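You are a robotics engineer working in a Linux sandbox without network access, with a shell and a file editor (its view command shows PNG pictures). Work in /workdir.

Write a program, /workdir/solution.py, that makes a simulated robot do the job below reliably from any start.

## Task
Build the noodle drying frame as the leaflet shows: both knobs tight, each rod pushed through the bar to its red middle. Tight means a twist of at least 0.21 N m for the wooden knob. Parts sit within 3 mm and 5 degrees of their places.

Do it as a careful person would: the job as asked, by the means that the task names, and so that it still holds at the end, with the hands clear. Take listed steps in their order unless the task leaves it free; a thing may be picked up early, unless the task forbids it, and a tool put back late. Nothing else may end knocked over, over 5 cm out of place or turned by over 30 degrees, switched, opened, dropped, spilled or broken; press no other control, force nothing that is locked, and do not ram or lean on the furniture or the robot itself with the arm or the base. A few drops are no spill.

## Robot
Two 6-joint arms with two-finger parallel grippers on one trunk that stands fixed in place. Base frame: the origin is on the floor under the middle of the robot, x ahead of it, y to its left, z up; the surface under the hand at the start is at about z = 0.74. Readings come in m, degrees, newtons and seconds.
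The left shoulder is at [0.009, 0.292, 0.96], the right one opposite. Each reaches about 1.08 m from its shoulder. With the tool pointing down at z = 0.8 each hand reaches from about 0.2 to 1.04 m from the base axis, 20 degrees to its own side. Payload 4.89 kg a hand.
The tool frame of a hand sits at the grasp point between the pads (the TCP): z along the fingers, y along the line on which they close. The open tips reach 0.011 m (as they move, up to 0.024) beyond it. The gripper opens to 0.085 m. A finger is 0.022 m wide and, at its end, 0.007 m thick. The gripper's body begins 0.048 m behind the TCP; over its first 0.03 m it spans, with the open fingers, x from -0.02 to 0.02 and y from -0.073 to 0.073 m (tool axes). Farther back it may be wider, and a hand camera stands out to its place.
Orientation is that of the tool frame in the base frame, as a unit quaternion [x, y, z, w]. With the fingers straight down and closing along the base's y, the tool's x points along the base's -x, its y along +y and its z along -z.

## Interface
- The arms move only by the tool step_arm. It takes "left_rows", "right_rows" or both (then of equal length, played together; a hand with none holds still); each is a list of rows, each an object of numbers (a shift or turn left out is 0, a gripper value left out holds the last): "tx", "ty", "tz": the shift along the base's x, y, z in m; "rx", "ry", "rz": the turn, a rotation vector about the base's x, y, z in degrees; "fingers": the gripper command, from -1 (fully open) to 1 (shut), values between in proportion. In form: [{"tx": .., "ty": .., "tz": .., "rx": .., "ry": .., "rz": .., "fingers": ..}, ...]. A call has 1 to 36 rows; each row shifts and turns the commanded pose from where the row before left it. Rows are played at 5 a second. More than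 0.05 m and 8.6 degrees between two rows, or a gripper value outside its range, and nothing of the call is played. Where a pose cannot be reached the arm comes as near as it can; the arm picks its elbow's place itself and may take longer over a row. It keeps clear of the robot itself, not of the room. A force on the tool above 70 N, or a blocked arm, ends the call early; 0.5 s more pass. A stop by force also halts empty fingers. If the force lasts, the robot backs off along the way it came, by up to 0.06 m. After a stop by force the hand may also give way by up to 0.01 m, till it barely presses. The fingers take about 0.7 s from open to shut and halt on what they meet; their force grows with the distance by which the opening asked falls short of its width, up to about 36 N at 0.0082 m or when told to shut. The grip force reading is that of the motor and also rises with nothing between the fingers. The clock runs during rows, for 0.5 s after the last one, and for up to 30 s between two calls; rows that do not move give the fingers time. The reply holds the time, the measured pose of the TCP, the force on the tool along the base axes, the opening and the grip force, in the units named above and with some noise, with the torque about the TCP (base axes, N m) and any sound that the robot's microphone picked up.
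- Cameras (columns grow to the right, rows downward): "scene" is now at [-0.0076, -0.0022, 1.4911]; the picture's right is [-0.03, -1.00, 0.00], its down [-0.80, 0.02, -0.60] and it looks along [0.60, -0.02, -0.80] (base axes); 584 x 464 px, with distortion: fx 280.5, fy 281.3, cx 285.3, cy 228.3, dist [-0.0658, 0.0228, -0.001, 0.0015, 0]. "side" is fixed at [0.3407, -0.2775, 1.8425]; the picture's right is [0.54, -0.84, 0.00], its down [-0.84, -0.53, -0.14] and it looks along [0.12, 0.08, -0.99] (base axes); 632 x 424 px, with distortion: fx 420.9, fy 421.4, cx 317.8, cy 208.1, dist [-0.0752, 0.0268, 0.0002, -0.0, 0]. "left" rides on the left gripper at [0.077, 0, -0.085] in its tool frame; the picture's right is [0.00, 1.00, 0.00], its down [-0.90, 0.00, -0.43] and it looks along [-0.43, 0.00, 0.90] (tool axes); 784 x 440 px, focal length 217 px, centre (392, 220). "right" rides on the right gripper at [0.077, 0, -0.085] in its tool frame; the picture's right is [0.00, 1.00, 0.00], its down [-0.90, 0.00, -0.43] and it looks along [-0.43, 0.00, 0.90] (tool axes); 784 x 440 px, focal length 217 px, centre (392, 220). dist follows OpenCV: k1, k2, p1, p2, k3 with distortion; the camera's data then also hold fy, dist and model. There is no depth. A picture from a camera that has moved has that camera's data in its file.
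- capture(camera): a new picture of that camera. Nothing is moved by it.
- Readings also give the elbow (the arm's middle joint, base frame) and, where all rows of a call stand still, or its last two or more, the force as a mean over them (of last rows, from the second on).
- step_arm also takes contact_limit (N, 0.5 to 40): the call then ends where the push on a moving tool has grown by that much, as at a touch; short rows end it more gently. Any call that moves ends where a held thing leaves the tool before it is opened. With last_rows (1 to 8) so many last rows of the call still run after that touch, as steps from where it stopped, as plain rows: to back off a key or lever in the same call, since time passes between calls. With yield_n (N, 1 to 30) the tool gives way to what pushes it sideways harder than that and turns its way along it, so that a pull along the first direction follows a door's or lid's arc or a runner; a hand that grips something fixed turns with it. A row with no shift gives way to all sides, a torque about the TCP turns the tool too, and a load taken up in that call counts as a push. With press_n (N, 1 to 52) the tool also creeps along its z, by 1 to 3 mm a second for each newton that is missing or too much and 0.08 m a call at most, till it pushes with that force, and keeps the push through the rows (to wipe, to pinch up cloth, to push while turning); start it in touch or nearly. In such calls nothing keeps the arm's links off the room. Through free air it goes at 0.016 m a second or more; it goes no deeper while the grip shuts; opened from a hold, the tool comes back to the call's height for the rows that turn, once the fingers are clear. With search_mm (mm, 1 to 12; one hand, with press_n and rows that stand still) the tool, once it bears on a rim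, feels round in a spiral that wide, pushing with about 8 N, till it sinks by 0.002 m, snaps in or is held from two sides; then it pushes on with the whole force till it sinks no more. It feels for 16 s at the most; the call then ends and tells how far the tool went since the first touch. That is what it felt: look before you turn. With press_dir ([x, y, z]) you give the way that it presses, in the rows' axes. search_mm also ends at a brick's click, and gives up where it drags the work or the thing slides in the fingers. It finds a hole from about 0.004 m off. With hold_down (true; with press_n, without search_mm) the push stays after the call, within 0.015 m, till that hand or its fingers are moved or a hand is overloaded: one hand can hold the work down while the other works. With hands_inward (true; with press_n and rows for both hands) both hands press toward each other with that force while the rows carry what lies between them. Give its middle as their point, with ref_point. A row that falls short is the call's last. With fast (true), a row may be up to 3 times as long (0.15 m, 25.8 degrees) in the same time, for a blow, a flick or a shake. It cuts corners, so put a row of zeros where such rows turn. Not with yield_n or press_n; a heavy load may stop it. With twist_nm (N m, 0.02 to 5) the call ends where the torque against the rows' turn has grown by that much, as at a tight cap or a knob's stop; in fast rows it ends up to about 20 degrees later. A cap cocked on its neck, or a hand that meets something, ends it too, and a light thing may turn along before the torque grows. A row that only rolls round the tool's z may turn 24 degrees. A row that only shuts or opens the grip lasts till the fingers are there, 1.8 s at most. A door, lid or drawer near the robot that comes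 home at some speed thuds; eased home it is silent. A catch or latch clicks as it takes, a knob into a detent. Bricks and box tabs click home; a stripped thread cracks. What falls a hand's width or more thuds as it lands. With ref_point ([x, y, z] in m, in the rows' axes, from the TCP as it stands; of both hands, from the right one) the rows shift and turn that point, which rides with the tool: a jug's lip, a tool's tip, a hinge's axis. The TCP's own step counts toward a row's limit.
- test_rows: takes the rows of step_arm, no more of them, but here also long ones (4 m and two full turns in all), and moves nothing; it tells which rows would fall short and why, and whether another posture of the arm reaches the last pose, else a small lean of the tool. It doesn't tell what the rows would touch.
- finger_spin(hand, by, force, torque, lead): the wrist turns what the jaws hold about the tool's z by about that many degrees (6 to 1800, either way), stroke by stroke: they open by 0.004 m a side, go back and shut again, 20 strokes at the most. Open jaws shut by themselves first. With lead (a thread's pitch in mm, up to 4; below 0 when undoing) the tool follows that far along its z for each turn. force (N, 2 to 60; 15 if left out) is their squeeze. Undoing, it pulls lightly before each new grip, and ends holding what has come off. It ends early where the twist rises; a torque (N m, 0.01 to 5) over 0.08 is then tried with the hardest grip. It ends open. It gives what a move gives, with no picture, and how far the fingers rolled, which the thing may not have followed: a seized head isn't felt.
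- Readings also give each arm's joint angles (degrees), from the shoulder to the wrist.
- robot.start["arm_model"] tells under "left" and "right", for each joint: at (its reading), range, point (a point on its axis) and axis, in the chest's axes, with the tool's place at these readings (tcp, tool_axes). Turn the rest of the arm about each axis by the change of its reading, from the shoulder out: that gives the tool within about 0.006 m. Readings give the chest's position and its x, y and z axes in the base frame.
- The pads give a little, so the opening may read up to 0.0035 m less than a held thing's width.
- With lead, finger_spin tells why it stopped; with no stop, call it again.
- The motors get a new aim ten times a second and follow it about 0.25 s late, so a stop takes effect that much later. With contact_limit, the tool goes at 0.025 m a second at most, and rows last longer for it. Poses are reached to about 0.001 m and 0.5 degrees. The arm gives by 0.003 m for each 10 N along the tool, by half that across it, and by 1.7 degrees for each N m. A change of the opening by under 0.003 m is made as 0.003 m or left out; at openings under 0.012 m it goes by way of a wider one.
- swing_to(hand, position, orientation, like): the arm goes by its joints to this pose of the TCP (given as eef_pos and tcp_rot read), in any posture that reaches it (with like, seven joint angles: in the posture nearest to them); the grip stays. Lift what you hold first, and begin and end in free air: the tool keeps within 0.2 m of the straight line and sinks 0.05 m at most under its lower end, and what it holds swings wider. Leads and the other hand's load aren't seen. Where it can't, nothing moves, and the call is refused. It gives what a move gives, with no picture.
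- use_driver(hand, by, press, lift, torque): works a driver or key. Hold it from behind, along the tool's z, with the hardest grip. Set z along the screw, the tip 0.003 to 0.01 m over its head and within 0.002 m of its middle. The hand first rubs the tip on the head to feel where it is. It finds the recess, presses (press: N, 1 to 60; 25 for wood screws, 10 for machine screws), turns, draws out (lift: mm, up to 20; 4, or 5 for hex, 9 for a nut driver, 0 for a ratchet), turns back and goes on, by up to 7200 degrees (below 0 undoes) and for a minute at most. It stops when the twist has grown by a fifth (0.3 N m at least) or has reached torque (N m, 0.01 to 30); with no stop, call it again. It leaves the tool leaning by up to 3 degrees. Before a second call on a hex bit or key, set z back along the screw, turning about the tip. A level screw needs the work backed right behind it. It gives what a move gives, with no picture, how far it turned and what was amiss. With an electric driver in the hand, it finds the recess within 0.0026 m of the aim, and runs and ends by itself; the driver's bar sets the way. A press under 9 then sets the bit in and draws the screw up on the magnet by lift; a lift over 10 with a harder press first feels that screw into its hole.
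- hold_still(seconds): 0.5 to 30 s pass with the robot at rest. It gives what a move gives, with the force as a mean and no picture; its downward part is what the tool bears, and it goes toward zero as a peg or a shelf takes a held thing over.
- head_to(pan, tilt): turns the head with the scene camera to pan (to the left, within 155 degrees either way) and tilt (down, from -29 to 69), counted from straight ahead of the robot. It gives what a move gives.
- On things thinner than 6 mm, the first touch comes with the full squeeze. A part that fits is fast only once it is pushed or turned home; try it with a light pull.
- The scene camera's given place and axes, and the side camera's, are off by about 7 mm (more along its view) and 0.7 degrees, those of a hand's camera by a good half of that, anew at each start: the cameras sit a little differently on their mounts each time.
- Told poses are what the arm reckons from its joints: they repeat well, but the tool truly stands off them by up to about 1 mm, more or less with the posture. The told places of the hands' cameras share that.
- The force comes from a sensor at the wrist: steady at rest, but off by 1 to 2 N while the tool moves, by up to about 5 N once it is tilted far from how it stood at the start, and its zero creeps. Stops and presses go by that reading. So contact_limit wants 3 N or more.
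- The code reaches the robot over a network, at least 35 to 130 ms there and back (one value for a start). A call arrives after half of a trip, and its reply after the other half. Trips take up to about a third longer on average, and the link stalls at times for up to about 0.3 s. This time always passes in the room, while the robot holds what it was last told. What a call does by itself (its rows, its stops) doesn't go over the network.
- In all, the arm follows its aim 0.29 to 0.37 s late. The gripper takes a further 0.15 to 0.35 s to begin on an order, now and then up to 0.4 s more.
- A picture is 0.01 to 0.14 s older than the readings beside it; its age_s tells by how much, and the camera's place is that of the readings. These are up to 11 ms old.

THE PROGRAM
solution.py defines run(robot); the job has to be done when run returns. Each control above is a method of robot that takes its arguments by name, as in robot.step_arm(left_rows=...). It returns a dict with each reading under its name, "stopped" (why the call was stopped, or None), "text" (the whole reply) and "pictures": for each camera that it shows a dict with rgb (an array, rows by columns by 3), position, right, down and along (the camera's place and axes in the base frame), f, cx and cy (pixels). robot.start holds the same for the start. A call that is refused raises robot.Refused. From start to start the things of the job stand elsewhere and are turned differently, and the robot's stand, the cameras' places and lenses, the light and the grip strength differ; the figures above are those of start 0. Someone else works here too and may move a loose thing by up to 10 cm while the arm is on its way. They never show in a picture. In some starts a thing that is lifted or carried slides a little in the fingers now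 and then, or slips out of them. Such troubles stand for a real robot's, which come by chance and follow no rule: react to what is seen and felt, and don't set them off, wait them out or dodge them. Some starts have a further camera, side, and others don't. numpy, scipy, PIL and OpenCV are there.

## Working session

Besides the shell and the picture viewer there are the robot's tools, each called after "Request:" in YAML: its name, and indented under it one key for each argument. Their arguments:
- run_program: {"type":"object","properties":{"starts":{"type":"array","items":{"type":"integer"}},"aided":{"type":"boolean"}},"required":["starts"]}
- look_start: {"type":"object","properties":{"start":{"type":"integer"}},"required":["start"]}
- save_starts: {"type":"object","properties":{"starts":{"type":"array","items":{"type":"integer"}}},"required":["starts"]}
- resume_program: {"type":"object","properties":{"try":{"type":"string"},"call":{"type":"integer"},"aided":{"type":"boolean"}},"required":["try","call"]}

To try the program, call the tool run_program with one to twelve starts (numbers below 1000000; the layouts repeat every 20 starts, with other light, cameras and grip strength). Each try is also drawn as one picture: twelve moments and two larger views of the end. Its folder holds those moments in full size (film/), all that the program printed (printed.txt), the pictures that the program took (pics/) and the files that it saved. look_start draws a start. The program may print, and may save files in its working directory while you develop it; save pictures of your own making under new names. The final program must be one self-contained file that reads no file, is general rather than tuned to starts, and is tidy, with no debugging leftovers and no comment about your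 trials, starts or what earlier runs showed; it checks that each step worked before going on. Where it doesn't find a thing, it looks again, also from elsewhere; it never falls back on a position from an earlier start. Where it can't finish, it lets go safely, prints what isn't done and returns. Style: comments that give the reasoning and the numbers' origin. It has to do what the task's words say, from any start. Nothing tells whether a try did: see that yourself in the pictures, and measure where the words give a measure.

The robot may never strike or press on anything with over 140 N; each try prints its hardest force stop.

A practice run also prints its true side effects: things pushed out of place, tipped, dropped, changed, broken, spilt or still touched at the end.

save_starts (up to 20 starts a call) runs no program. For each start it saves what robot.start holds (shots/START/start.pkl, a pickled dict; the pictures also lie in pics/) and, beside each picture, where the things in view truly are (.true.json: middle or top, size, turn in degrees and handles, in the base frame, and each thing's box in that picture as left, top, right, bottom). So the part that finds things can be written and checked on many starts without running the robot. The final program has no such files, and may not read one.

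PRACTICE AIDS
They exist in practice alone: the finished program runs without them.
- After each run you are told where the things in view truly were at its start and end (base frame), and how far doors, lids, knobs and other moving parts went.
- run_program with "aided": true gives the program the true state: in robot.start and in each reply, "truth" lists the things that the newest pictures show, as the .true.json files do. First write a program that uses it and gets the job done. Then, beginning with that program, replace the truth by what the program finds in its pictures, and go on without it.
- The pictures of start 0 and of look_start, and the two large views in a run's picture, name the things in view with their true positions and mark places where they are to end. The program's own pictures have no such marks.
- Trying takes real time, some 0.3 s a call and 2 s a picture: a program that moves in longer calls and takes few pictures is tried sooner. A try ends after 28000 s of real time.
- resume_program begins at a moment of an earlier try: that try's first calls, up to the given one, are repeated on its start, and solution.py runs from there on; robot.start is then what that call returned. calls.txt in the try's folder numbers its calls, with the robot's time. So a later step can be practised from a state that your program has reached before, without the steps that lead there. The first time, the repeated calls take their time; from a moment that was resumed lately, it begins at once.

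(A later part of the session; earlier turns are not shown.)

```bash
cd /workdir && cat src/g_job.py
```

```text
# ---------------------------------------------------------------------------------- the job

TORQUE = 0.3        # N m; the task's 0.21, with room for the sensor's error of about 0.05
PLACED = 0.002, 3   # what counts as in place: inside the task's 3 mm and 5 degrees
TRIES = 10          # for each place
TROUBLES = 25       # in all
KNOCKS = 3          # unforeseen contacts, after which it is safer to stop


class Job(Bench):
    """The leaflet's steps, each checked before the next."""

    def __init__(self, robot):
        super().__init__(robot)
        posts = [Site('post', y, self) for y in (-POST_Y, POST_Y)]
        self.bar = Site('bar', 0, self, *posts)
        self.sites = (posts + [self.bar]
                      + [Site('knob', post.y, self, post, self.bar) for post in posts]
                      + [Site('rod', y, self, self.bar) for y in ROD_YS])
        self.surveyed = self.steadying = False

    def held(self):
        return self.load('left') or self.load('right')

    def undone(self):
        return [site for site in self.sites if not site.done]

    def build(self):
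        """Work through the places; after any trouble, take stock and go on from there."""
        for _ in range(TROUBLES):
            try:
                if self.surveyed:
                    self.take_stock()
                else:
                    self.survey()
                    self.surveyed = True
                while self.undone():
                    site = self.undone()[0]
                    site.tries += 1
                    if site.tries > TRIES:
                        return
                    self.work_on(site)
                    if not self.undone():
                        self.take_stock()
                return
            except Trouble as trouble:
                print(trouble)
                if self.knocks >= KNOCKS:
                    return

    def work_on(self, site):
        part = self.held()
        # A grip that has failed before gets one more go, then the part is taken anew.
        if part and (part.kind != site.kind or site.tries % 2):
            self.put_down(part)
        if not (site.kind == 'knob' and site.part):
            part = self.held() or self.fetch(site)
            if not part:
                return
            hand = part.hand
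            if site.kind == 'rod':
                self.push_rod(part, site)
            else:
                self.push_down(part, site)
            if site.kind == 'knob':
                self.start_thread(part)
            self.let_go(part)
        if site.kind == 'knob':
            self.tighten(site)
        else:
            self.back_off(hand)
            self.verify(HANDS, site)
            if not self.steadying:
                self.park(OTHER[hand])

    # -------------------------------------------------------------------------------- checking

    def judge(self, site):
        """Go by the last pictures: is a part in its place, only near it, or not there at all?"""
        part = site.part
        if any(other.part and site in other.supports for other in self.sites):
            return              # it carries something, which is judged instead
        if part.match < FAIR:
            part.lose()
            return
        short, aside, turned = site.misfit(part.pose)
        site.checked = (abs(short) < PLACED[0] and aside < 2 * PLACED[0] and turned < PLACED[1]
                        and (site.tight or site.kind != 'knob'))

    def verify(self, hands, site):
        self.look(hands, site.part)
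        if site.part.match > FAIR:
            self.judge(site)
        if not site.done:
            raise Trouble(f'the {site} does not show in its place')

    def take_stock(self):
        """Get both hands off the frame, and look at all of it from both sides."""
        if self.held():
            self.withdraw(self.held())
        self.stop_steadying()
        free = [hand for hand in HANDS if not self.load(hand)]
        for hand in free:
            self.watch(hand, self.spot(0.15 * Z), [-0.14, 0.14, 0.25] * SIDE[hand])
        views = [self.picture(hand) for hand in HANDS]
        fitted = [site for site in self.sites if site.part]
        self.compare(views, [])
        if self.base.match < FAIR:
            self.follow_frame(views)
        for thing in self.compare(views, [site.part for site in fitted]):
            thing.missed = thing in self.lying()
        for site in fitted[::-1]:
            self.judge(site)
        for hand in free:
            self.park(hand)

    # ------------------------------------------------------------------------------ picking up

    def fetch(self, site):
        """Pick up a part for a place. If it has to be turned on the board first, do only that."""
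        parts = self.candidates(site)
        for part in parts:
            if part.kind == 'knob' and not self.examine(part, close=True):
                raise Trouble('the knob is not where it was')
            plan = choose(self, part, site)
            if plan and site.kind == 'rod' and not self.steadying:
                self.steady()
                plan = choose(self, part, site)
            if plan:
                return self.pick(part, plan)
        self.stop_steadying()
        for part in parts:
            plan = choose(self, part, Spot(self))
            if plan:
                return self.put_down(self.pick(part, plan))
        raise Trouble(f'no {site.kind} can be gripped')

    def candidates(self, site):
        """The parts that could go to a place, the nearest first.

        Any part that has been missed is looked for first, as a hand might run into it.
        """
        if site.part:
            return [site.part]
        parts = [part for part in self.lying() if part.kind == site.kind]
        parts[0].missed |= all(part.pose is None for part in parts)
        for part in self.lying():
            if part.missed:
                self.stop_steadying()
                self.hunt(part)
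        parts = [part for part in parts if part.pose is not None]
        if not parts:
            raise Trouble(f'no {site.kind} is to be seen')
        return sorted(parts, key=lambda part: norm(part.pose[:3, 3] - site.pose()[:3, 3]))

    def pick(self, part, plan):
        hand, was = plan.hand, part.pose
        if not self.steadying:
            self.park(OTHER[hand])
        self.travel(hand, shifted(was @ plan.hold, HOVER * Z))
        # It may have been moved meanwhile, and from here it shows best.
        if self.width(hand) < 0.06:
            self.jaws(hand, 0.06)
        self.look([hand], part)
        if part.match < (FAIR + GOOD) / 2:
            part.missed = not part.site
            raise Trouble(f'the {part.kind} is not where it was')
        if part.kind in ROUND:
            part.pose = pose(part.pose[:3, 3], aim(part.pose[:3, 2], was[:3, 1]))
        tool = part.pose @ plan.hold
        if self.clearance(hand, tool[None], self.obstacles(hand, [part]), plan.opening)[0] < 0.0005:
            raise Trouble(f'no room for the fingers at the {part.kind}')
        self.jaws(hand, plan.opening)
        self.glide(hand, shifted(tool, 0.035 * Z))
        touched = self.feel(hand, tool)
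        if norm(self.tcp(hand)[:3, 3] - tool[:3, 3]) < 0.004:
            if touched:
                self.glide(hand, shifted(self.tcp(hand), 0.002 * Z))
            self.jaws(hand, 0)
        # The pads give by about half a millimetre.
        if abs(self.width(hand) - plan.width + 0.0005) > 0.0025:
            self.jaws(hand, plan.opening)
            self.glide(hand, shifted(tool, HOVER * Z))
            part.missed = not part.site
            raise Trouble(f'the fingers have missed the {part.kind}')
        part.hand, part.missed = hand, False
        part.gripped, part.in_hand = inv(plan.hold), inv(self.tcp(hand)) @ part.pose
        if part.site:
            site = part.site
            site.entry = shifted(tool, (site.misfit(part.pose)[0] - site.length) * site.way())
        else:
            part.last = part.pose
            self.glide(hand, shifted(self.tcp(hand), HOVER * Z))
            self.look([hand], part)
        return part

    # ------------------------------------------------------------------------------ letting go

    def let_go(self, part):
        hand, part.hand, part.anchor = part.hand, None, None
        self.jaws(hand, self.width(hand) + RELEASE)

    def back_off(self, hand):
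        self.glide(hand, self.tcp(hand) @ pose(-0.05 * Z), speed=0.4)

    def put_down(self, part):
        hand, spot = part.hand, Spot(self)
        plan = choose(self, part, spot)
        if not plan:
            raise Trouble(f'nowhere to put the {part.kind} down')
        self.travel(hand, shifted(plan.target @ plan.hold, (spot.length + SET_BACK) * Z))
        self.look([hand], part)
        tool = plan.target @ inv(part.in_hand)
        self.feel(hand, shifted(tool, spot.length * Z))
        self.feel(hand, shifted(tool, -0.01 * Z), limit=3)
        self.let_go(part)
        self.back_off(hand)
        self.look([hand], part)

    # --------------------------------------------------------------------------------- fitting

    def tool_for(self, part, site, back):
        """The tool pose that puts a held part on its way in, `back` short of its place."""
        return site.nearest(part.pose, back) @ inv(part.in_hand)

    def withdraw(self, part):
        """Draw a held part out of the frame the way it went in; if it sticks, leave it there."""
        hand = part.hand
        if part.site and self.feel(hand, part.site.entry, limit=12):
            self.let_go(part)
            self.back_off(hand)
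            raise Trouble(f'the {part.kind} sticks')
        part.site = None

    def present(self, part, site):
        """Hold a part at the beginning of its way in, with the other camera looking on."""
        hand = part.hand
        self.withdraw(part)
        plan = choose(self, part, site)
        if not plan:
            raise Trouble(f'the {part.kind} cannot be fitted as it is held')
        tool = plan.target @ plan.hold
        self.travel(hand, shifted(tool, -(site.length + SET_BACK) * site.way()))
        if site.kind != 'rod':
            # The pads fix the part across the jaws; what is unsure shows best along that line.
            mouth = site.pose()[:3, 3] - {'post': 0.09, 'bar': 0, 'knob': 0.008}[site.kind] * Z
            across, distance = tool[:3, 1], 0.24 if site.kind == 'bar' else 0.15
            wishes = [distance * unit(side * across + 0.35 * Z + skew * np.cross(across, Z))
                      for side in (1, -1) for skew in (0.5, -0.5)]
            later = [solid for T in (tool, tool @ pose(-0.05 * Z))
                     for solid in self.arms[hand].guard(T, plan.width + RELEASE)]
            self.watch(OTHER[hand], mouth, wishes, also=later)
        self.line_up(part, site)

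    def line_up(self, part, site):
        for k in range(6):
            self.look(HANDS, part)
            if part.match < FAIR:
                raise Trouble(f'the {part.kind} does not show clearly in the fingers')
            short, aside, _ = site.misfit(part.pose)
            # The arm itself lands within about half a millimetre.
            if aside < 0.0007 + 0.0002 * k and abs(short - site.length) < 0.003:
                part.site, site.entry = site, self.tcp(part.hand)
                site.checked = site.tight = False
                return
            self.feel(part.hand, self.tool_for(part, site, site.length))
        raise Trouble(f'the {part.kind} does not line up')

    def push_down(self, part, site):
        """Lower a part until it bears, and see that it has gone all the way."""
        rest = THREAD if site.kind == 'knob' else 0
        self.present(part, site)
        for _ in range(3):
            self.feel(part.hand, self.tool_for(part, site, rest - 0.005), limit=6)
            self.look(HANDS, part)
            short, aside, _ = site.misfit(part.pose)
            # Caught on a rim, a post or the bar is at least 15 mm short, and a knob is aside.
            if part.match > FAIR and short < rest + 0.003 and aside < (0.002 if rest else 0.004):
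                return
            self.withdraw(part)
            self.line_up(part, site)
        raise Trouble(f'the {part.kind} does not go home')

    # ----------------------------------------------------------------------------------- knobs

    def start_thread(self, knob):
        """Give a knob its first turn in one grip, about its own axis and under a light push."""
        hand = knob.hand
        self.park(OTHER[hand])
        start, axis = self.tcp(hand), pose(knob.pose[:3, 3])
        turns = np.arange(7.5, 160 - self.arms[hand].solve(start)[0][5], 7.5)
        # 1.2 mm of the arm's give is about 4 N.
        poses = shifted(axis @ turn(-Z, turns) @ inv(axis) @ start,
                        -(0.0012 + 0.001 * turns[:, None] / 360) * Z)
        clear = self.clearance(hand, poses, self.obstacles(hand), self.width(hand)) > 0
        self.play(hand, poses[np.cumprod(clear) > 0], twist_nm=TORQUE)

    def tighten(self, site):
        knob = site.part
        hand = min(HANDS, key=lambda h: norm(self.tcp(h)[:3, 3] - knob.pose[:3, 3]))
        self.park(OTHER[hand])
        seat, height = site.pose()[:3, 3], max(site.misfit(knob.pose)[0], 0)

        def over_stud(height):
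            # The fingertips reach just under the knob's head.
            return pose(seat + (0.014 + height) * Z, aim(-Z, self.tcp(hand)[:3, 1]))

        if norm(self.tcp(hand)[:3, 3] - over_stud(height)[:3, 3]) > 0.02:
            self.travel(hand, over_stud(height + HOVER))
            self.jaws(hand, 0.05)
        # Six turns draw it home; the rest is for strokes that slip.
        for _ in range(5):
            self.feel(hand, over_stud(height))
            reply = self.call('finger_spin', hand=hand, by=720, force=20, torque=TORQUE, lead=1.0)
            height = max(height - reply.get('fingers rolled', 0) / 360 * 0.001, 0)
            if reply['stopped']:
                break
        site.tight = 'the torque asked for' in (reply['stopped'] or '')
        knob.pose = site.nearest(knob.pose, height)
        self.jaws(hand, 0.06)
        self.glide(hand, shifted(self.tcp(hand), 0.035 * Z))
        if not site.tight:
            raise Trouble(f'the {site} is not tight yet')
        self.verify([hand], site)

    # ------------------------------------------------------------------------------------ rods

    def steady(self):
        """Hold the bar's end with the left hand, whose camera then looks across the rods' holes.

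        The posts only stand in their mortises, so a rod that rubs would tip the frame.
        """
        def grip(lean):
            bar = self.bar.stands()
            z = -np.cos(np.radians(lean)) * Z + np.sin(np.radians(lean)) * bar[:3, 2]
            return pose(carry(bar, np.array([-0.158 * Z]))[0] - 0.014 * z, aim(z, -bar[:3, 0]))

        for lean in (55, 65, 45):
            way_in = grip(lean) @ pose([0 * Z, -0.02 * Z, -0.045 * Z])
            if self.clearance('left', way_in, self.obstacles('left', ['right']),
                              0.05).min() > TIGHT_GAP:
                break
        else:
            raise Trouble('the frame cannot be steadied')
        if not self.load('right'):
            self.park('right')
        self.jaws('left', 0.05)
        self.travel('left', way_in[-1])
        self.look(['left'])
        self.steadying = True
        if self.feel('left', grip(lean)):
            raise Trouble('the fingers have met the frame')
        self.jaws('left', 0.022)
        if abs(self.width('left') - 2 * BAR_HALF) > 0.003:
            raise Trouble('the fingers have missed the bar')

    def stop_steadying(self):
        if self.steadying:
            self.jaws('left', 0.05)
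            self.steadying = False
            self.back_off('left')

    def thread_rod(self, rod, site):
        """Push a rod through in stages, giving way to whatever presses it sideways."""
        hand, way = rod.hand, site.way()
        free = self.force(hand)
        goal = self.tool_for(rod, site, 0)
        for _ in range(14):
            short = (goal[:3, 3] - self.tcp(hand)[:3, 3]) @ way
            if short < 0.0008:
                return
            step = min(short, 0.02 if short > site.length - 0.035 else 0.045)
            if self.feel(hand, shifted(goal, (step - short) * way), limit=4):
                self.glide(hand, shifted(self.tcp(hand), -0.002 * way))
            push = self.force(hand)[:3] - free[:3]
            push -= (push @ way) * way
            if norm(push) > 0.8:
                goal = shifted(goal, push / 5000)       # the arm gives by about 1 mm for 5 N
        raise Trouble('the rod sticks')

    def push_rod(self, rod, site):
        if not self.steadying:
            self.steady()
        if not rod.site:
            self.present(rod, site)
        self.thread_rod(rod, site)
        for _ in range(4):
            self.look(HANDS, rod)
            short = site.misfit(rod.pose)[0]
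            if rod.match > FAIR and abs(short) < 0.001:
                return
            self.feel(rod.hand, shifted(self.tcp(rod.hand), short * site.way()))
        raise Trouble('the rod does not come to its middle')

    # --------------------------------------------------------------------------------- the end

    def leave(self):
        """Put down what is held and take both hands away, as far as that can be done."""
        steps = [lambda: self.held() and self.withdraw(self.held()),
                 lambda: self.held() and self.put_down(self.held()),
                 self.stop_steadying, lambda: self.park('right'), lambda: self.park('left')]
        for step in steps if self.surveyed else ():
            try:
                step()
            except Trouble as trouble:
                print(f'on leaving: {trouble}')


def run(robot):
    job = Job(robot)
    job.build()
    job.leave()
    undone = ', '.join(map(str, job.undone()))
    print(f'not done: {undone}' if undone else 'the frame is built')
```

```bash
cd /workdir && cat tmp/dev_job.py dev.py mock.py build.py sub.py pr.sh odd.sh tmp/show.py; ps aux | grep -E "while|sleep" | head
```

```text
# ---- development wrapper: records calls, compares with the truth, makes checkpoints
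import pickle, time, os, json, copy, traceback
np.set_printoptions(precision=4, suppress=True, linewidth=170)
NAMES={'frame post':'post','holed bar':'bar','drying rod':'rod','wooden knob':'knob','frame base':'base','noodle frame board':'board','noodle drying frame leaflet':'leaflet'}
class Recorder:
    def __init__(s,robot,n=0):
        s.robot=robot; s.start=robot.start; s.Refused=robot.Refused; s.n=n; s.t=robot.start['t']; s.truth=robot.start.get('truth')
        s.f=open('log.pkl','wb'); pickle.dump(('start',{},robot.start),s.f)
    def __getattr__(s,name):
        def f(**k):
            s.n+=1
            r=getattr(s.robot,name)(**k); s.t=r.get('t',s.t); s.truth=r.get('truth',s.truth)
            r2=dict(r); r2['n']=s.n
            if r.get('pictures'): r2['pictures']={c:dict(p,rgb=cv2.imencode('.png',np.ascontiguousarray(p['rgb']))[1]) for c,p in r['pictures'].items()}
            pickle.dump((name,k,r2),s.f); s.f.flush()
            extra={a:r[a] for a in r if a not in s.start and 'joints allow' not in a and a not in('stops so far','taken','pictures','truth','text','stopped') and 'mean force' not in a and 'stopped' not in a}
            if r.get('stopped') or extra: print(f'      #{s.n} {name} stopped: {r.get("stopped")}', extra or '')
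            return r
        return f
def dump_state(j):
    th=[dict(pose=t.pose,last=t.last,anchor=t.anchor,site=None if t.site is None else j.sites.index(t.site),hand=t.hand,gripped=t.gripped,in_hand=t.in_hand,missed=t.missed) for t in j.things]
    return dict(things=th,mounts={c:m.pose for c,m in j.mounts.items()},table_z=j.table_z,checked=[s.checked for s in j.sites],more=[(s.tight,s.entry) for s in j.sites],steadying=j.steadying,state={k:v for k,v in j.state.items() if k not in('pictures',)},n=j.robot.n)
def load_state(j,d):
    for t,x in zip(j.things,d['things']):
        for k,v in x.items(): setattr(t,k,v)
        t.site=None if x['site'] is None else j.sites[x['site']]
    for c,T in d['mounts'].items(): j.mounts[c].pose=T
    j.table_z=d['table_z']; j.steadying=d['steadying']; j.state.update(d['state'])
    for s,c in zip(j.sites,d['checked']): s.checked=c
    for s,c in zip(j.sites,d.get('more',[])): s.tight,s.entry=c
    j.furnish()
def true_err(j,t):
    c=[x for x in (j.robot.truth or []) if NAMES[x['name']]==t.kind]
    if not c or t.pose is None: return ''
    x=min(c,key=lambda x:norm(np.array(x['centre'])-t.pose[:3,3]))
    return f"err {((t.pose[:3,3]-x['centre'])*1e3).round(1)} tilt {x['tilt']}/{angle(t.pose[:3,2],Z):.1f}"
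class Dev(Job):
    resumed=None; site=None
    def survey(s):
        if s.resumed: load_state(s,s.resumed); return
        super().survey(); print('table',s.table_z)
        for t in s.things: print('  ',t.kind,'%.2f %d'%(t.match,t.shown),true_err(s,t))
    def work_on(s,site):
        s.site=site; pickle.dump(dump_state(s),open(f'cp_{s.robot.n}.pkl','wb'))
        print(f'#{s.robot.n} t={s.robot.t:.0f} cpu={time.process_time():.0f} === {site}',flush=True); return super().work_on(site)
    def pick(s,part,plan):
        t=part.pose@plan.hold; u=plan.target@plan.hold
        print(f'  #{s.robot.n} pick {part.kind} {plan.hand} w{plan.width*1e3:.0f}+{(plan.opening-plan.width)*1e3:.0f} hold {(plan.hold[:3,3]*1e3).round()} pick z{t[:3,2].round(2)} place z{u[:3,2].round(2)} at {plan.target[:3,3].round(3)}')
        return super().pick(part,plan)
    def look(s,hands,*focus):
        pickle.dump((dump_state(s),hands,[s.things.index(t) for t in focus]),open(f'look_{s.robot.n}.pkl','wb')); return super().look(hands,*focus)
    def take_stock(s):
        pickle.dump(dump_state(s),open(f'cp_{s.robot.n}.pkl','wb')); print(f'#{s.robot.n} t={s.robot.t:.0f} --- take stock',flush=True); return super().take_stock()
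    def compare(s,views,focus):
        n=s.robot.n-len(views); before=[t.pose for t in focus]; g=super().compare(views,focus)
        for t,b in zip(focus,before):
            m=''
            site=t.site or (s.site if t.hand and s.site and s.site.kind==t.kind else None)
            if site: m='misfit %.1f %.1f %.1f'%tuple(np.array(site.misfit(t.pose))*[1e3,1e3,1])
            d=change(b,t.pose); m+=f' moved {norm(d[:3])*1e3:.1f} {norm(d[3:]):.1f}'
            print(f'    #{n} look {"".join(v.camera[0] for v in views)} {t.kind}{"(held)" if t.hand else ""} m{t.match:.2f} n{t.shown} {true_err(s,t)} {m}')
        if not focus: print(f'    #{n} base m{s.base.match:.2f} n{s.base.shown} {true_err(s,s.base)}')
        if g: print('    gone',[(t.kind,round(t.match,2),t.shown) for t in g])
        return g
    def seek(s,t,views,*a):
        ok=super().seek(t,views,*a)
        if s.site: print(f'    #{s.robot.n} seek {t.kind} {ok} m{t.match:.2f} n{t.shown} {true_err(s,t)}')
        return ok
    def force(s,hand):
        f=super().force(hand); s.forces=getattr(s,'forces',[])+[f[:3]]; return f
    def thread_rod(s,rod,site):
        s.forces=[]
        try: return super().thread_rod(rod,site)
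        finally: print('      forces',np.round(norm(np.array(s.forces)-s.forces[0]),1) if s.forces else '')
def make_job(robot):
    if robot.start['t']>0:
        cfg=json.load(open('/workdir/tmp/resume.json')); folder='/workdir/runs/'+cfg['try']
        first=pickle.load(open(folder+'/first.pkl','rb')); cp=pickle.load(open(f"{folder}/cp_{cfg['call']}.pkl",'rb'))
        r=Recorder(robot,cp['n']); r.start=dict(first,**robot.start); j=Dev(r); j.resumed=cp
    else:
        first={k:v for k,v in robot.start.items() if k!='pictures'}; j=Dev(Recorder(robot))
    pickle.dump(first,open('first.pkl','wb')); return j
_run=run
def run(robot):
    global Job
    j=make_job(robot); Job=lambda robot:j; t0=time.time()
    _run(robot); print('end',j.robot.n,j.robot.t,time.process_time())
import sys,time; sys.path.insert(0,'/workdir')
import glob
for f in sorted(glob.glob('/workdir/src/*.py')): exec(compile(open(f).read(),f,'exec'))
from tools import *
np.set_printoptions(precision=4,suppress=True,linewidth=170)
NAMES={'frame post':'post','holed bar':'bar','drying rod':'rod','wooden knob':'knob','frame base':'base','noodle frame board':'board','noodle drying frame leaflet':'leaflet'}
def tcp(d,h): return pose(d[h+'_eef_pos'],Rotation.from_quat(d[h+'_tcp_rot']).as_matrix())
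def mkview(p,d,A,mounts):
    cam=min(HANDS,key=lambda h:norm(p['position']-np.array(d[h+'_eef_pos'])))
    if 'dist' in p: cam='scene'
    return View(p,cam,mounts[cam],[s for h in HANDS for s in A[h].solids(tcp(d,h),d[h+'_gripper_width'])])
def draw(view,things,k=2,crop=None,robot=False,dots=True):
    im=np.clip(view.rgb,0,255).astype(np.uint8)
    if robot:
        m=view.silhouette(view.robot); im[cv2.morphologyEx(m,cv2.MORPH_GRADIENT,np.ones((2,2),np.uint8))>0]=(0,255,255)
    im=cv2.resize(im,None,fx=k,fy=k,interpolation=cv2.INTER_CUBIC)
    S=solids_of(things)
    for t in things:
        if t.pose is None: continue
        i,px,n,o=view.predict(t,S)
        if not len(i): continue
        off,cl=view.match(px,n,1.5); ok=cl*(abs(off-view.halo*o)<.9)>.5
        for u,g in zip((px+.5)*k-.5,ok): cv2.circle(im,tuple(np.rint(u*16).astype(int)),8 if k<4 else 16,(0,255,0) if g else (255,0,255),-1,cv2.LINE_8,4)
    if crop is not None:
        c,w,h=crop
        if len(c)==3: c=view.pixels(carry(inv(view.eye),np.array([c])))[0]
        im=cv2.getRectSubPix(im,(w,h),tuple(map(float,np.rint((np.array(c)+.5)*k))))
    return im
def err(t,T):
    c=[x for x in T if NAMES[x['name']]==t.kind]
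    if not c or t.pose is None: return None
    x=min(c,key=lambda x:norm(np.array(x['centre'])-t.pose[:3,3]))
    return (t.pose[:3,3]-x['centre'])*1e3, x['tilt'], angle(t.pose[:3,2],Z)
def true_things(T):
    out=[]
    for x in T:
        k=NAMES[x['name']]; c=np.array(x['centre'])
        if k in('base','leaflet'): R=turn(Z,x['yaw']+90)
        elif k=='board': R=pose(); c=c*[1,1,0]+[0,0,.747]
        elif k=='bar': R=turn(Z,x['yaw']+90)@turn(X,90)
        elif k=='knob': R=turn(Z,x['yaw'])@turn(X,x['tilt'])
        else: R=turn(Z,x['yaw']+90)@turn(Y,x['tilt'])
        out.append(Thing(k,pose(c)@R))
    return out

class Still:
    def __init__(s,start): s.start=start
    def capture(s,camera): return dict(s.start,pictures={camera:s.start['pictures'][camera]})
    def head_to(s,**k): return s.start
class Done(Exception): pass
def readlog(run):
    f=open(glob.glob(f'/workdir/runs/{run}/log.pkl')[0],'rb'); out=[]
    while True:
        try: out.append(pickle.load(f))
        except EOFError: return out
def logviews(L,b):
    V=[]
    for name,k,r in L[1:]:
        b.state.update(r)
        if name=='capture':
            c=k['camera']; V.append(View(r['pictures'][c],c,b.mounts[c],[s for h in HANDS for s in b.body(h)]))
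    return V
def fake_base(b,T):
    b.base.pose=[t for t in true_things(T) if t.kind=='base'][0].pose
def readlog(run):
    f=open(glob.glob(f'/workdir/runs/{run}/log.pkl')[0],'rb'); out=[]
    while True:
        try: out.append(pickle.load(f))
        except EOFError: return out
def unpack(p):
    return p if p['rgb'].ndim==3 else dict(p,rgb=cv2.imdecode(p['rgb'],1))
def moves(run,thr=0.003,kinds=None):
    L=readlog(run); last={}
    for name,k,r in L:
        by={}
        for x in r.get('truth',[]): by.setdefault(NAMES[x['name']],[]).append(x)
        for kind,xs in by.items():
            if kinds and kind not in kinds: continue
            for x in xs:
                old=last.get(kind,[])
                if not any(norm(np.array(o['centre'])-x['centre'])<thr and abs(o['tilt']-x['tilt'])<3 for o in old):
                    print(r.get('n',0),name,r.get('t'),kind,x['centre'],x['yaw'],x['tilt']); last.setdefault(kind,[]).append(x)
_w=open('/workdir/tmp/dev_job.py').read()
exec(_w[_w.index('def dump_state'):_w.index('def true_err')])
class Replay:
    """Serves the logged pictures from call n on."""
    Refused=RuntimeError
    def __init__(s,L,first): s.L={r.get('n',0):(name,k,r) for name,k,r in L}; s.start=first; s.n=0; s.truth=None
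    def capture(s,camera):
        for n in range(s.n+1,s.n+4):
            name,k,r=s.L[n]
            if name=='capture' and k['camera']==camera: break
        else: raise KeyError
        s.n=n; s.truth=r.get('truth'); return dict(r,pictures={camera:unpack(r['pictures'][camera])})
_logs={}
def at_look(run,n,cls=None):
    folder=glob.glob(f'/workdir/runs/{run}')[0]
    if run not in _logs: _logs.clear(); _logs[run]=readlog(run)
    r=Replay(_logs[run],pickle.load(open(folder+'/first.pkl','rb'))); j=(cls or Job)(r)
    d,hands,focus=pickle.load(open(f'{folder}/look_{n}.pkl','rb')); load_state(j,d); r.n=n
    return j,hands,[j.things[k] for k in focus]
def looks(run): return sorted(int(f.split('_')[-1][:-4]) for f in glob.glob(f'/workdir/runs/{run}/look_*.pkl'))
# kinematic mock with perfect vision, for the planner
exec(open('/workdir/dev.py').read())
class Fake:
    Refused=RuntimeError
    def __init__(s,st): s.start=st; s.st={k:v for k,v in st.items() if k!='pictures'}; s.t=0; s.n=0; s.A={h:Arm(st,h) for h in HANDS}; s.job=None; s.trace=[]
    def step_arm(s,left_rows=None,right_rows=None,**k):
        h='left' if left_rows else 'right'; rows=left_rows or right_rows; assert len(rows)<=36; T=tcp(s.st,h); s.n+=1
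        q0=s.A[h].solve(T)[0]
        for r in rows:
            d=np.array([r.get(a,0.) for a in('tx','ty','tz','rx','ry','rz')]); assert norm(d[:3])<=.05 and norm(d[3:])<=8.6
            T=changed(T,d); q,sp=s.A[h].solve(T); s.t+=max(.2,norm(d[:3])/.025*('contact_limit' in k))
            if sp<0 or abs(q-q0).max()>30: print('   !! joint',h,q.round(),sp,q0.round())
            q0=q
            if 'fingers' in r:
                w=(1-r['fingers'])/2*JAW; s.t+=1
                if r['fingers']==1: w=s.job.expect
                elif abs(w-.022)<1e-6 and s.job.steadying: w=.03
                s.st[h+'_gripper_width']=w
        s.t+=.6; s.st[h+'_eef_pos']=T[:3,3].tolist(); s.st[h+'_tcp_rot']=Rotation.from_matrix(T[:3,:3]).as_quat().tolist()
        s.trace.append((h,T)); return dict(s.st,stopped=None,text='')
    def hold_still(s,seconds): s.t+=seconds; s.n+=1; return dict(s.st,stopped=None,text='')
    def finger_spin(s,hand,**k): s.t+=170; s.n+=3; return {**s.st,'stopped':'the torque asked for','text':'','fingers rolled':2000}
class Mock(Job):
    def find_base(s):
        T=true_things(s.T); s.truth=T; s.base.pose=[t for t in T if t.kind=='base'][0].pose
    def picture(s,c): s.pics+=1
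    def calibrate(s,*a):
        T=list(s.truth)
        for t in s.things:
            u=next((u for u in T if u.kind==t.kind),None)
            if u: t.pose=u.pose; T.remove(u)
        s.furnish()
    def seek(s,t,*a): return True
    def compare(s,views,focus):
        s.base.match=1
        for t in focus:
            t.match=1
            if t.hand and s.pushing: 
                site=s.pushing; sh=site.misfit(t.pose)[0]; rest=THREAD*(site.kind=='knob')
                if sh<rest: s.glide(t.hand,s.tool_for(t,site,rest))
            if not t.hand and not t.site: t.pose=s.ground(t).settle(t.shape,t.pose[None])[0] if t.pose[2,3]<.762 and t in s.put else t.pose
        return []
    def push_down(s,p,site): s.pushing=site; super().push_down(p,site); s.pushing=None
    def put_down(s,p): s.put.append(p); super().put_down(p); s.note('down %s %s tilt %.0f'%(p.kind,p.pose[:3,3].round(3),angle(p.pose[:3,2],Z)))
    def pick(s,part,plan):
        s.expect=plan.width; t=part.pose@plan.hold; u=plan.target@plan.hold
        s.note(f'{part.kind} {plan.hand} w{plan.width*1e3:.0f}+{(plan.opening-plan.width)*1e3:.0f} hold {(plan.hold[:3,3]*1e3).round()} pick z{t[:3,2].round(2)} x{t[:3,0].round(1)} place z{u[:3,2].round(2)} x{u[:3,0].round(1)} q{s.arms[plan.hand].solve(u)[0].round()}')
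        return super().pick(part,plan)
    def watch(s,hand,target,wishes,**k):
        ok=super().watch(hand,target,wishes,**k); e=(s.tcp(hand)@CAMERA)[:3,3]-target; d=norm(e-np.atleast_2d(wishes)).min()
        if not ok or d>.1 or ('also' in k and s.verbose): print('   watch',hand,ok,e.round(2),'off %.2f'%d)
        return ok
    def note(s,t):
        if s.verbose: print('  ',t)
def mock(k,verbose=False):
    f=Fake(load(k)); j=Mock(f); f.job=j; j.T=truth(k); j.pics=0; j.pushing=None; j.put=[]; j.verbose=verbose; t0=time.time()
    j.build()
    j.leave(); print(k,'done',sum(s.done for s in j.sites),'sim %.0f calls %d pics %d cpu %.0f'%(f.t,f.n,j.pics,time.time()-t0),flush=True); return j
if __name__=='__main__':
    for k in sys.argv[1:]: mock(int(k),len(sys.argv)<4)
import sys,glob
s=''.join(open(f).read() for f in sorted(glob.glob('/workdir/src/*.py')))
for extra in sys.argv[1:]: s+='\n\n'+open(extra).read()
open('/workdir/solution.py','w').write(s); print(len(s.splitlines()),'lines')
def sub(f,a,b):
    f='/workdir/src/'+[x for x in __import__('os').listdir('/workdir/src') if x.startswith(f)][0]
    s=open(f).read(); assert s.count(a)==1,(f,a,s.count(a)); open(f,'w').write(s.replace(a,b))
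#!/bin/bash
sed -e "s/ {'stop.*//" -e "s/; the commanded pose now lies.*//" -e "s/the force on the tool changed by as much as was asked/touch/" -e "s/np.float64//g;s/np.int64//g" /workdir/runs/$1/printed.txt | cut -c1-${2:-220}
#!/bin/bash
# the unusual lines of each try of a run
for d in /workdir/runs/$1_*; do r=$(basename $d); echo "=== $r"; /workdir/pr.sh $r 150 | grep -v "look l\|look r\|===\|pick rod\|pick post\|pick bar\|forces\|^   [a-z]* 0\.[89]\|^   [a-z]* 1\.\|: touch\|finger_spin stopped: None\|^table\|base m0.[789]"; done
exec(open('/workdir/dev.py').read())
run=sys.argv[1]; ims=[]
for n in map(int,sys.argv[2:]):
    j,hands,focus=at_look(run,n); V=[j.picture(h) for h in hands]; g=j.compare(V,focus)
    print(n,[(t.kind,round(float(t.match),2),int(t.shown)) for t in j.known(j.leaflet) if t.shown>5])
    ims+=[draw(v,j.known(j.leaflet),k=1.5 if 0 else 1,robot=True) for v in V]
import pickle; pickle.dump(ims,open('tmp/ims.pkl','wb'))
rows=[np.hstack(ims[i:i+2]+[0*ims[0]]*(2-len(ims[i:i+2]))) for i in range(0,len(ims),2)]
cv2.imwrite('tmp/a.png',np.vstack(rows)[...,::-1])
agent     3739  0.0  0.1   5260  4164 ?        S    20:40   0:00 sh -c while true; do date +%T; free -m | sed -n 2p; ps -eo rss,pcpu,etimes,cmd --sort=-rss | head -8 | cut -c1-100; sleep 120; done
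agent     4463  0.0  0.0   7696  3380 ?        S    21:34   0:00 sleep 120
agent     4533  0.0  0.0   3616  2244 ?        R    21:36   0:00 grep -E while|sleep
```

```bash
cd /workdir && kill 3739; ./odd.sh 010 | head -150
```

```text
=== 010_start102
   knob 0.61 349 
    #27 seek knob False m0.60 n144 
    #29 seek knob False m0.69 n150 
    #31 seek knob True m0.95 n60 err [ 1.5 -0.5  0.1] tilt 0/0.0
    gone [('post', (0.14), (134))]
the post is not where it was
#77 t=173 --- take stock
    #118 seek knob True m0.95 n139 err [ 0.6 -0.  -0.2] tilt 0/0.0
  #118 pick knob left w31+24 hold [ 4. -4. 20.] pick z[-0.24  0.24 -0.94] place z[ 0.31  0.15 -0.94] at [ 0.503 -0.191  1.013]
the knob cannot be fitted as it is held
#126 t=267 --- take stock
the knob cannot be fitted as it is held
#130 t=276 --- take stock
    #146 seek knob True m0.90 n153 err [ 1.2  0.6 -0.1] tilt 0/0.0
  #146 pick knob left w31+24 hold [ 0.  0. 21.] pick z[-0. -0. -1.] place z[ 0. -0. -1.] at [ 0.505 -0.19   1.013]
      #173 finger_spin stopped: the twist at the wrist rose to the torque asked for {'fingers rolled': 700.0, 'strokes': 7}
    #181 seek knob True m0.87 n156 err [ 1.3  0.2 -0.2] tilt 0/0.0
  #181 pick knob left w31+24 hold [ 0.  0. 21.] pick z[-0. -0. -1.] place z[ 0. -0. -1.] at [0.505 0.089 1.013]
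      #208 finger_spin stopped: the twist at the wrist rose to the torque asked for {'fingers rolled': 646.0, 'strokes': 6}
#412 t=1075 --- take stock
the frame is built
end 422 1099.8 76.599401593
=== 010_start105
      #73 step_arm stopped: None {'left hand out of reach, approached as far as the arm can': "row 4 (row 4: the arm would meet the robot's body; shor
the left arm did not get there: no reach
#73 t=151 --- take stock
      #74 step_arm stopped: None {'left hand out of reach, approached as far as the arm can': "row 1 (row 1: the arm would meet the robot's body; shor
the left arm did not get there: no reach
#74 t=153 --- take stock
    #110 seek knob True m0.92 n149 err [-1.4 -0.4  0.4] tilt 0/0.0
  #110 pick knob left w31+13 hold [ 0.  0. 21.] pick z[-0. -0. -1.] place z[ 0. -0. -1.] at [ 0.454 -0.039  1.013]
      #139 finger_spin stopped: the twist at the wrist rose to the torque asked for {'fingers rolled': 700.0, 'strokes': 7}
    #147 seek knob True m0.76 n228 err [-2.2 -0.9 -0.9] tilt 180/180.0
  #147 pick knob left w31+24 hold [  0.   0. -11.] pick z[ 0.  0. -1.] place z[ 0. -0. -1.] at [0.619 0.42  0.769]
    #167 seek knob True m0.85 n224 err [-1.3 -0.3 -0.8] tilt 180/180.0
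  #167 pick knob left w31+24 hold [-14.   0.  -8.] pick z[-0.87  0.   -0.5 ] place z[ 0.   -0.77 -0.64] at [0.619 0.42  0.768]
    #187 seek knob True m0.86 n201 err [-2.1 -0.3  0.6] tilt 68/69.5
  #187 pick knob left w31+24 hold [-4.  1. 27.] pick z[-0.15  0.85 -0.5 ] place z[-0.14 -0.09 -0.99] at [0.453 0.239 1.013]
      #214 finger_spin stopped: the twist at the wrist rose to the torque asked for {'fingers rolled': 657.0, 'strokes': 6}
#428 t=1102 --- take stock
the frame is built
end 438 1128.3 92.861524868
=== 010_start107
    #99 seek knob True m0.94 n148 err [ 1.5 -0.7  0.5] tilt 0/0.0
  #99 pick knob left w31+7 hold [ 0.  0. 21.] pick z[-0. -0. -1.] place z[-0. -0. -1.] at [ 0.504 -0.09   1.014]
      #127 finger_spin stopped: the twist at the wrist rose to the torque asked for {'fingers rolled': 646.0, 'strokes': 6}
    #135 seek knob True m0.93 n229 err [ 1.9 -1.  -0.9] tilt 180/180.0
  #135 pick knob left w31+13 hold [-16.   0.  -9.] pick z[-0.87  0.   -0.5 ] place z[-0.   -0.77 -0.64] at [0.551 0.409 0.769]
    #155 seek knob True m0.71 n199 err [ 1.3 -0.3  0.4] tilt 68/69.2
  #155 pick knob left w31+24 hold [-12.   0.  10.] pick z[-0.04  0.33 -0.94] place z[-0.   -0.77 -0.64] at [0.551 0.409 0.769]
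    #175 seek knob True m0.92 n146 err [ 1.1 -0.3  0.6] tilt 0/0.0
  #175 pick knob left w31+24 hold [ 0.  0. 21.] pick z[-0. -0. -1.] place z[-0. -0. -1.] at [0.505 0.189 1.014]
      #204 finger_spin stopped: the twist at the wrist rose to the torque asked for {'fingers rolled': 0.0, 'strokes': 2}
#432 t=1081 --- take stock
the frame is built
end 442 1107.3 73.425140294
=== 010_start108
   rod 0.77 642 err [-0.1 -0.6 -0.1] tilt 90/89.9
   rod 0.79 596 err [-0.1 -0.7 -0.2] tilt 90/89.9
   rod 0.78 600 err [-0.1 -0.7 -0.3] tilt 90/90.1
    #118 seek knob True m0.86 n225 err [ 0.3  0.3 -1.7] tilt 180/180.0
    #122 seek knob True m0.88 n151 err [-0.1  0.5 -0.3] tilt 0/0.0
  #122 pick knob left w31+24 hold [ 0.  0. 21.] pick z[-0. -0. -1.] place z[ 0. -0. -1.] at [ 0.454 -0.139  1.013]
the fingers have missed the knob
#130 t=260 --- take stock
    gone [('knob', (0.02), (71))]
    gone [('knob', (0.01), (71))]
    #142 seek knob True m0.98 n137 err [ 0.2  1.1 -0.4] tilt 0/0.0
    #146 seek knob True m0.78 n149 err [-0.   0.3 -0.6] tilt 0/0.0
  #146 pick knob left w31+24 hold [ 3.  1. 21.] pick z[-0.17 -0.04 -0.98] place z[-0.17  0.02 -0.99] at [ 0.455 -0.14   1.013]
      #174 finger_spin stopped: the twist at the wrist rose to the torque asked for {'fingers rolled': 654.0, 'strokes': 6}
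    #182 seek knob True m0.86 n225 err [ 0.3  0.3 -1.4] tilt 180/180.0
  #182 pick knob left w31+13 hold [  0.   0. -11.] pick z[ 0.  0. -1.] place z[ 0. -0. -1.] at [0.62  0.32  0.768]
    #203 seek knob True m0.92 n224 err [-0.3  0.4 -1.7] tilt 180/180.0
  #203 pick knob left w31+24 hold [-14.   0.  -8.] pick z[-0.87  0.   -0.5 ] place z[-0.   -0.77 -0.64] at [0.62  0.32  0.768]
    #223 seek knob True m0.79 n199 err [ 0.1  0.2 -0.6] tilt 68/69.6
  #223 pick knob left w31+24 hold [-12.   0.  10.] pick z[ 0.02  0.33 -0.94] place z[-0.   -0.77 -0.64] at [0.62  0.32  0.768]
    #243 seek knob True m0.95 n151 err [ 0.3  0.7 -0.3] tilt 0/0.0
  #243 pick knob left w31+24 hold [ 0.  0. 21.] pick z[-0. -0. -1.] place z[ 0. -0. -1.] at [0.454 0.141 1.013]
      #273 finger_spin stopped: the twist at the wrist rose to the torque asked for {'fingers rolled': 644.0, 'strokes': 6}
#501 t=1230 --- take stock
the frame is built
end 511 1255.5 83.901765657
=== 010_start111
the post is not where it was
#25 t=76 --- take stock
    gone [('post', (0.02), (309))]
    gone [('post', (0.02), (309))]
    #35 seek post True m0.93 n317 err [ 0.7  1.3 -0.4] tilt 90/89.9
    #121 seek knob True m0.89 n149 err [0.7 1.  0.2] tilt 0/0.0
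  #121 pick knob left w31+24 hold [ 0.  0. 21.] pick z[-0. -0. -1.] place z[ 0.  0. -1.] at [ 0.506 -0.089  1.012]
      #149 finger_spin stopped: the twist at the wrist rose to the torque asked for {'fingers rolled': 700.0, 'strokes': 7}
    #157 seek knob True m0.93 n226 err [ 0.7  0.7 -0.8] tilt 180/180.0
  #157 pick knob left w31+7 hold [-16.   0.  -9.] pick z[-0.87  0.   -0.5 ] place z[-0.   -0.77 -0.64] at [0.551 0.411 0.768]
    #177 seek knob True m0.87 n200 err [0.7 1.2 0.1] tilt 68/69.8
  #177 pick knob left w31+24 hold [-12.   0.  15.] pick z[ 0.03  0.34 -0.94] place z[-0.   -0.77 -0.64] at [0.551 0.411 0.768]
    #197 seek knob True m0.98 n151 err [0.7 1.4 0.2] tilt 0/0.0
  #197 pick knob left w31+24 hold [ 0.  0. 21.] pick z[-0. -0. -1.] place z[ 0.  0. -1.] at [0.505 0.19  1.013]
      #224 finger_spin stopped: the twist at the wrist rose to the torque asked for {'fingers rolled': 700.0, 'strokes': 7}
the rod sticks
#386 t=1071 --- take stock
#508 t=1257 --- take stock
the frame is built
end 518 1283.0 77.414241068
=== 010_start3
   knob 0.69 283 err [2.9 5.9 0.4] tilt 0/67.8
      #29 step_arm stopped: stopped in row 6 (left hand): the held thing left the tool; the commanded pose is now the measured one
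the post has slipped out of the fingers
#29 t=83 --- take stock
    #40 seek post True m0.89 n314 err [0.7 0.7 0.3] tilt 90/90.2
      #47 step_arm stopped: stopped in row 6 (left hand): the held thing left the tool; the commanded pose is now the measured one
the post has slipped out of the fingers
#47 t=121 --- take stock
    #58 seek post True m0.90 n313 err [-0.5  0.3  0.1] tilt 90/90.2
    gone [('knob', (0.28), (129))]
    gone [('knob', (0.27), (130))]
    gone [('knob', (0.29), (132))]
    #113 seek knob True m0.81 n142 err [ 1.  -2.8  2. ] tilt 0/46.6
    #147 seek knob True m0.95 n146 err [0.1 0.9 0.4] tilt 0/0.0
  #147 pick knob left w31+24 hold [ 0.  0. 21.] pick z[-0. -0. -1.] place z[ 0. -0. -1.] at [ 0.455 -0.09   1.013]
      #178 finger_spin stopped: the twist at the wrist rose to the torque asked for {'fingers rolled': 641.0, 'strokes': 6}
    #186 seek knob True m0.93 n147 err [0.5 0.8 0.3] tilt 0/0.0
  #186 pick knob left w31+24 hold [ 0.  0. 21.] pick z[-0. -0. -1.] place z[ 0. -0. -1.] at [0.455 0.19  1.013]
      #216 finger_spin stopped: the twist at the wrist rose to the torque asked for {'fingers rolled': 651.0, 'strokes': 6}
    gone [('knob', (0.28), (86))]
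the knob is not where it was
#256 t=845 --- take stock
    gone [('knob', (0.29), (67))]
the knob is not where it was
#314 t=952 --- take stock
#453 t=1172 --- take stock
the frame is built
end 463 1198.6 82.060973686
```

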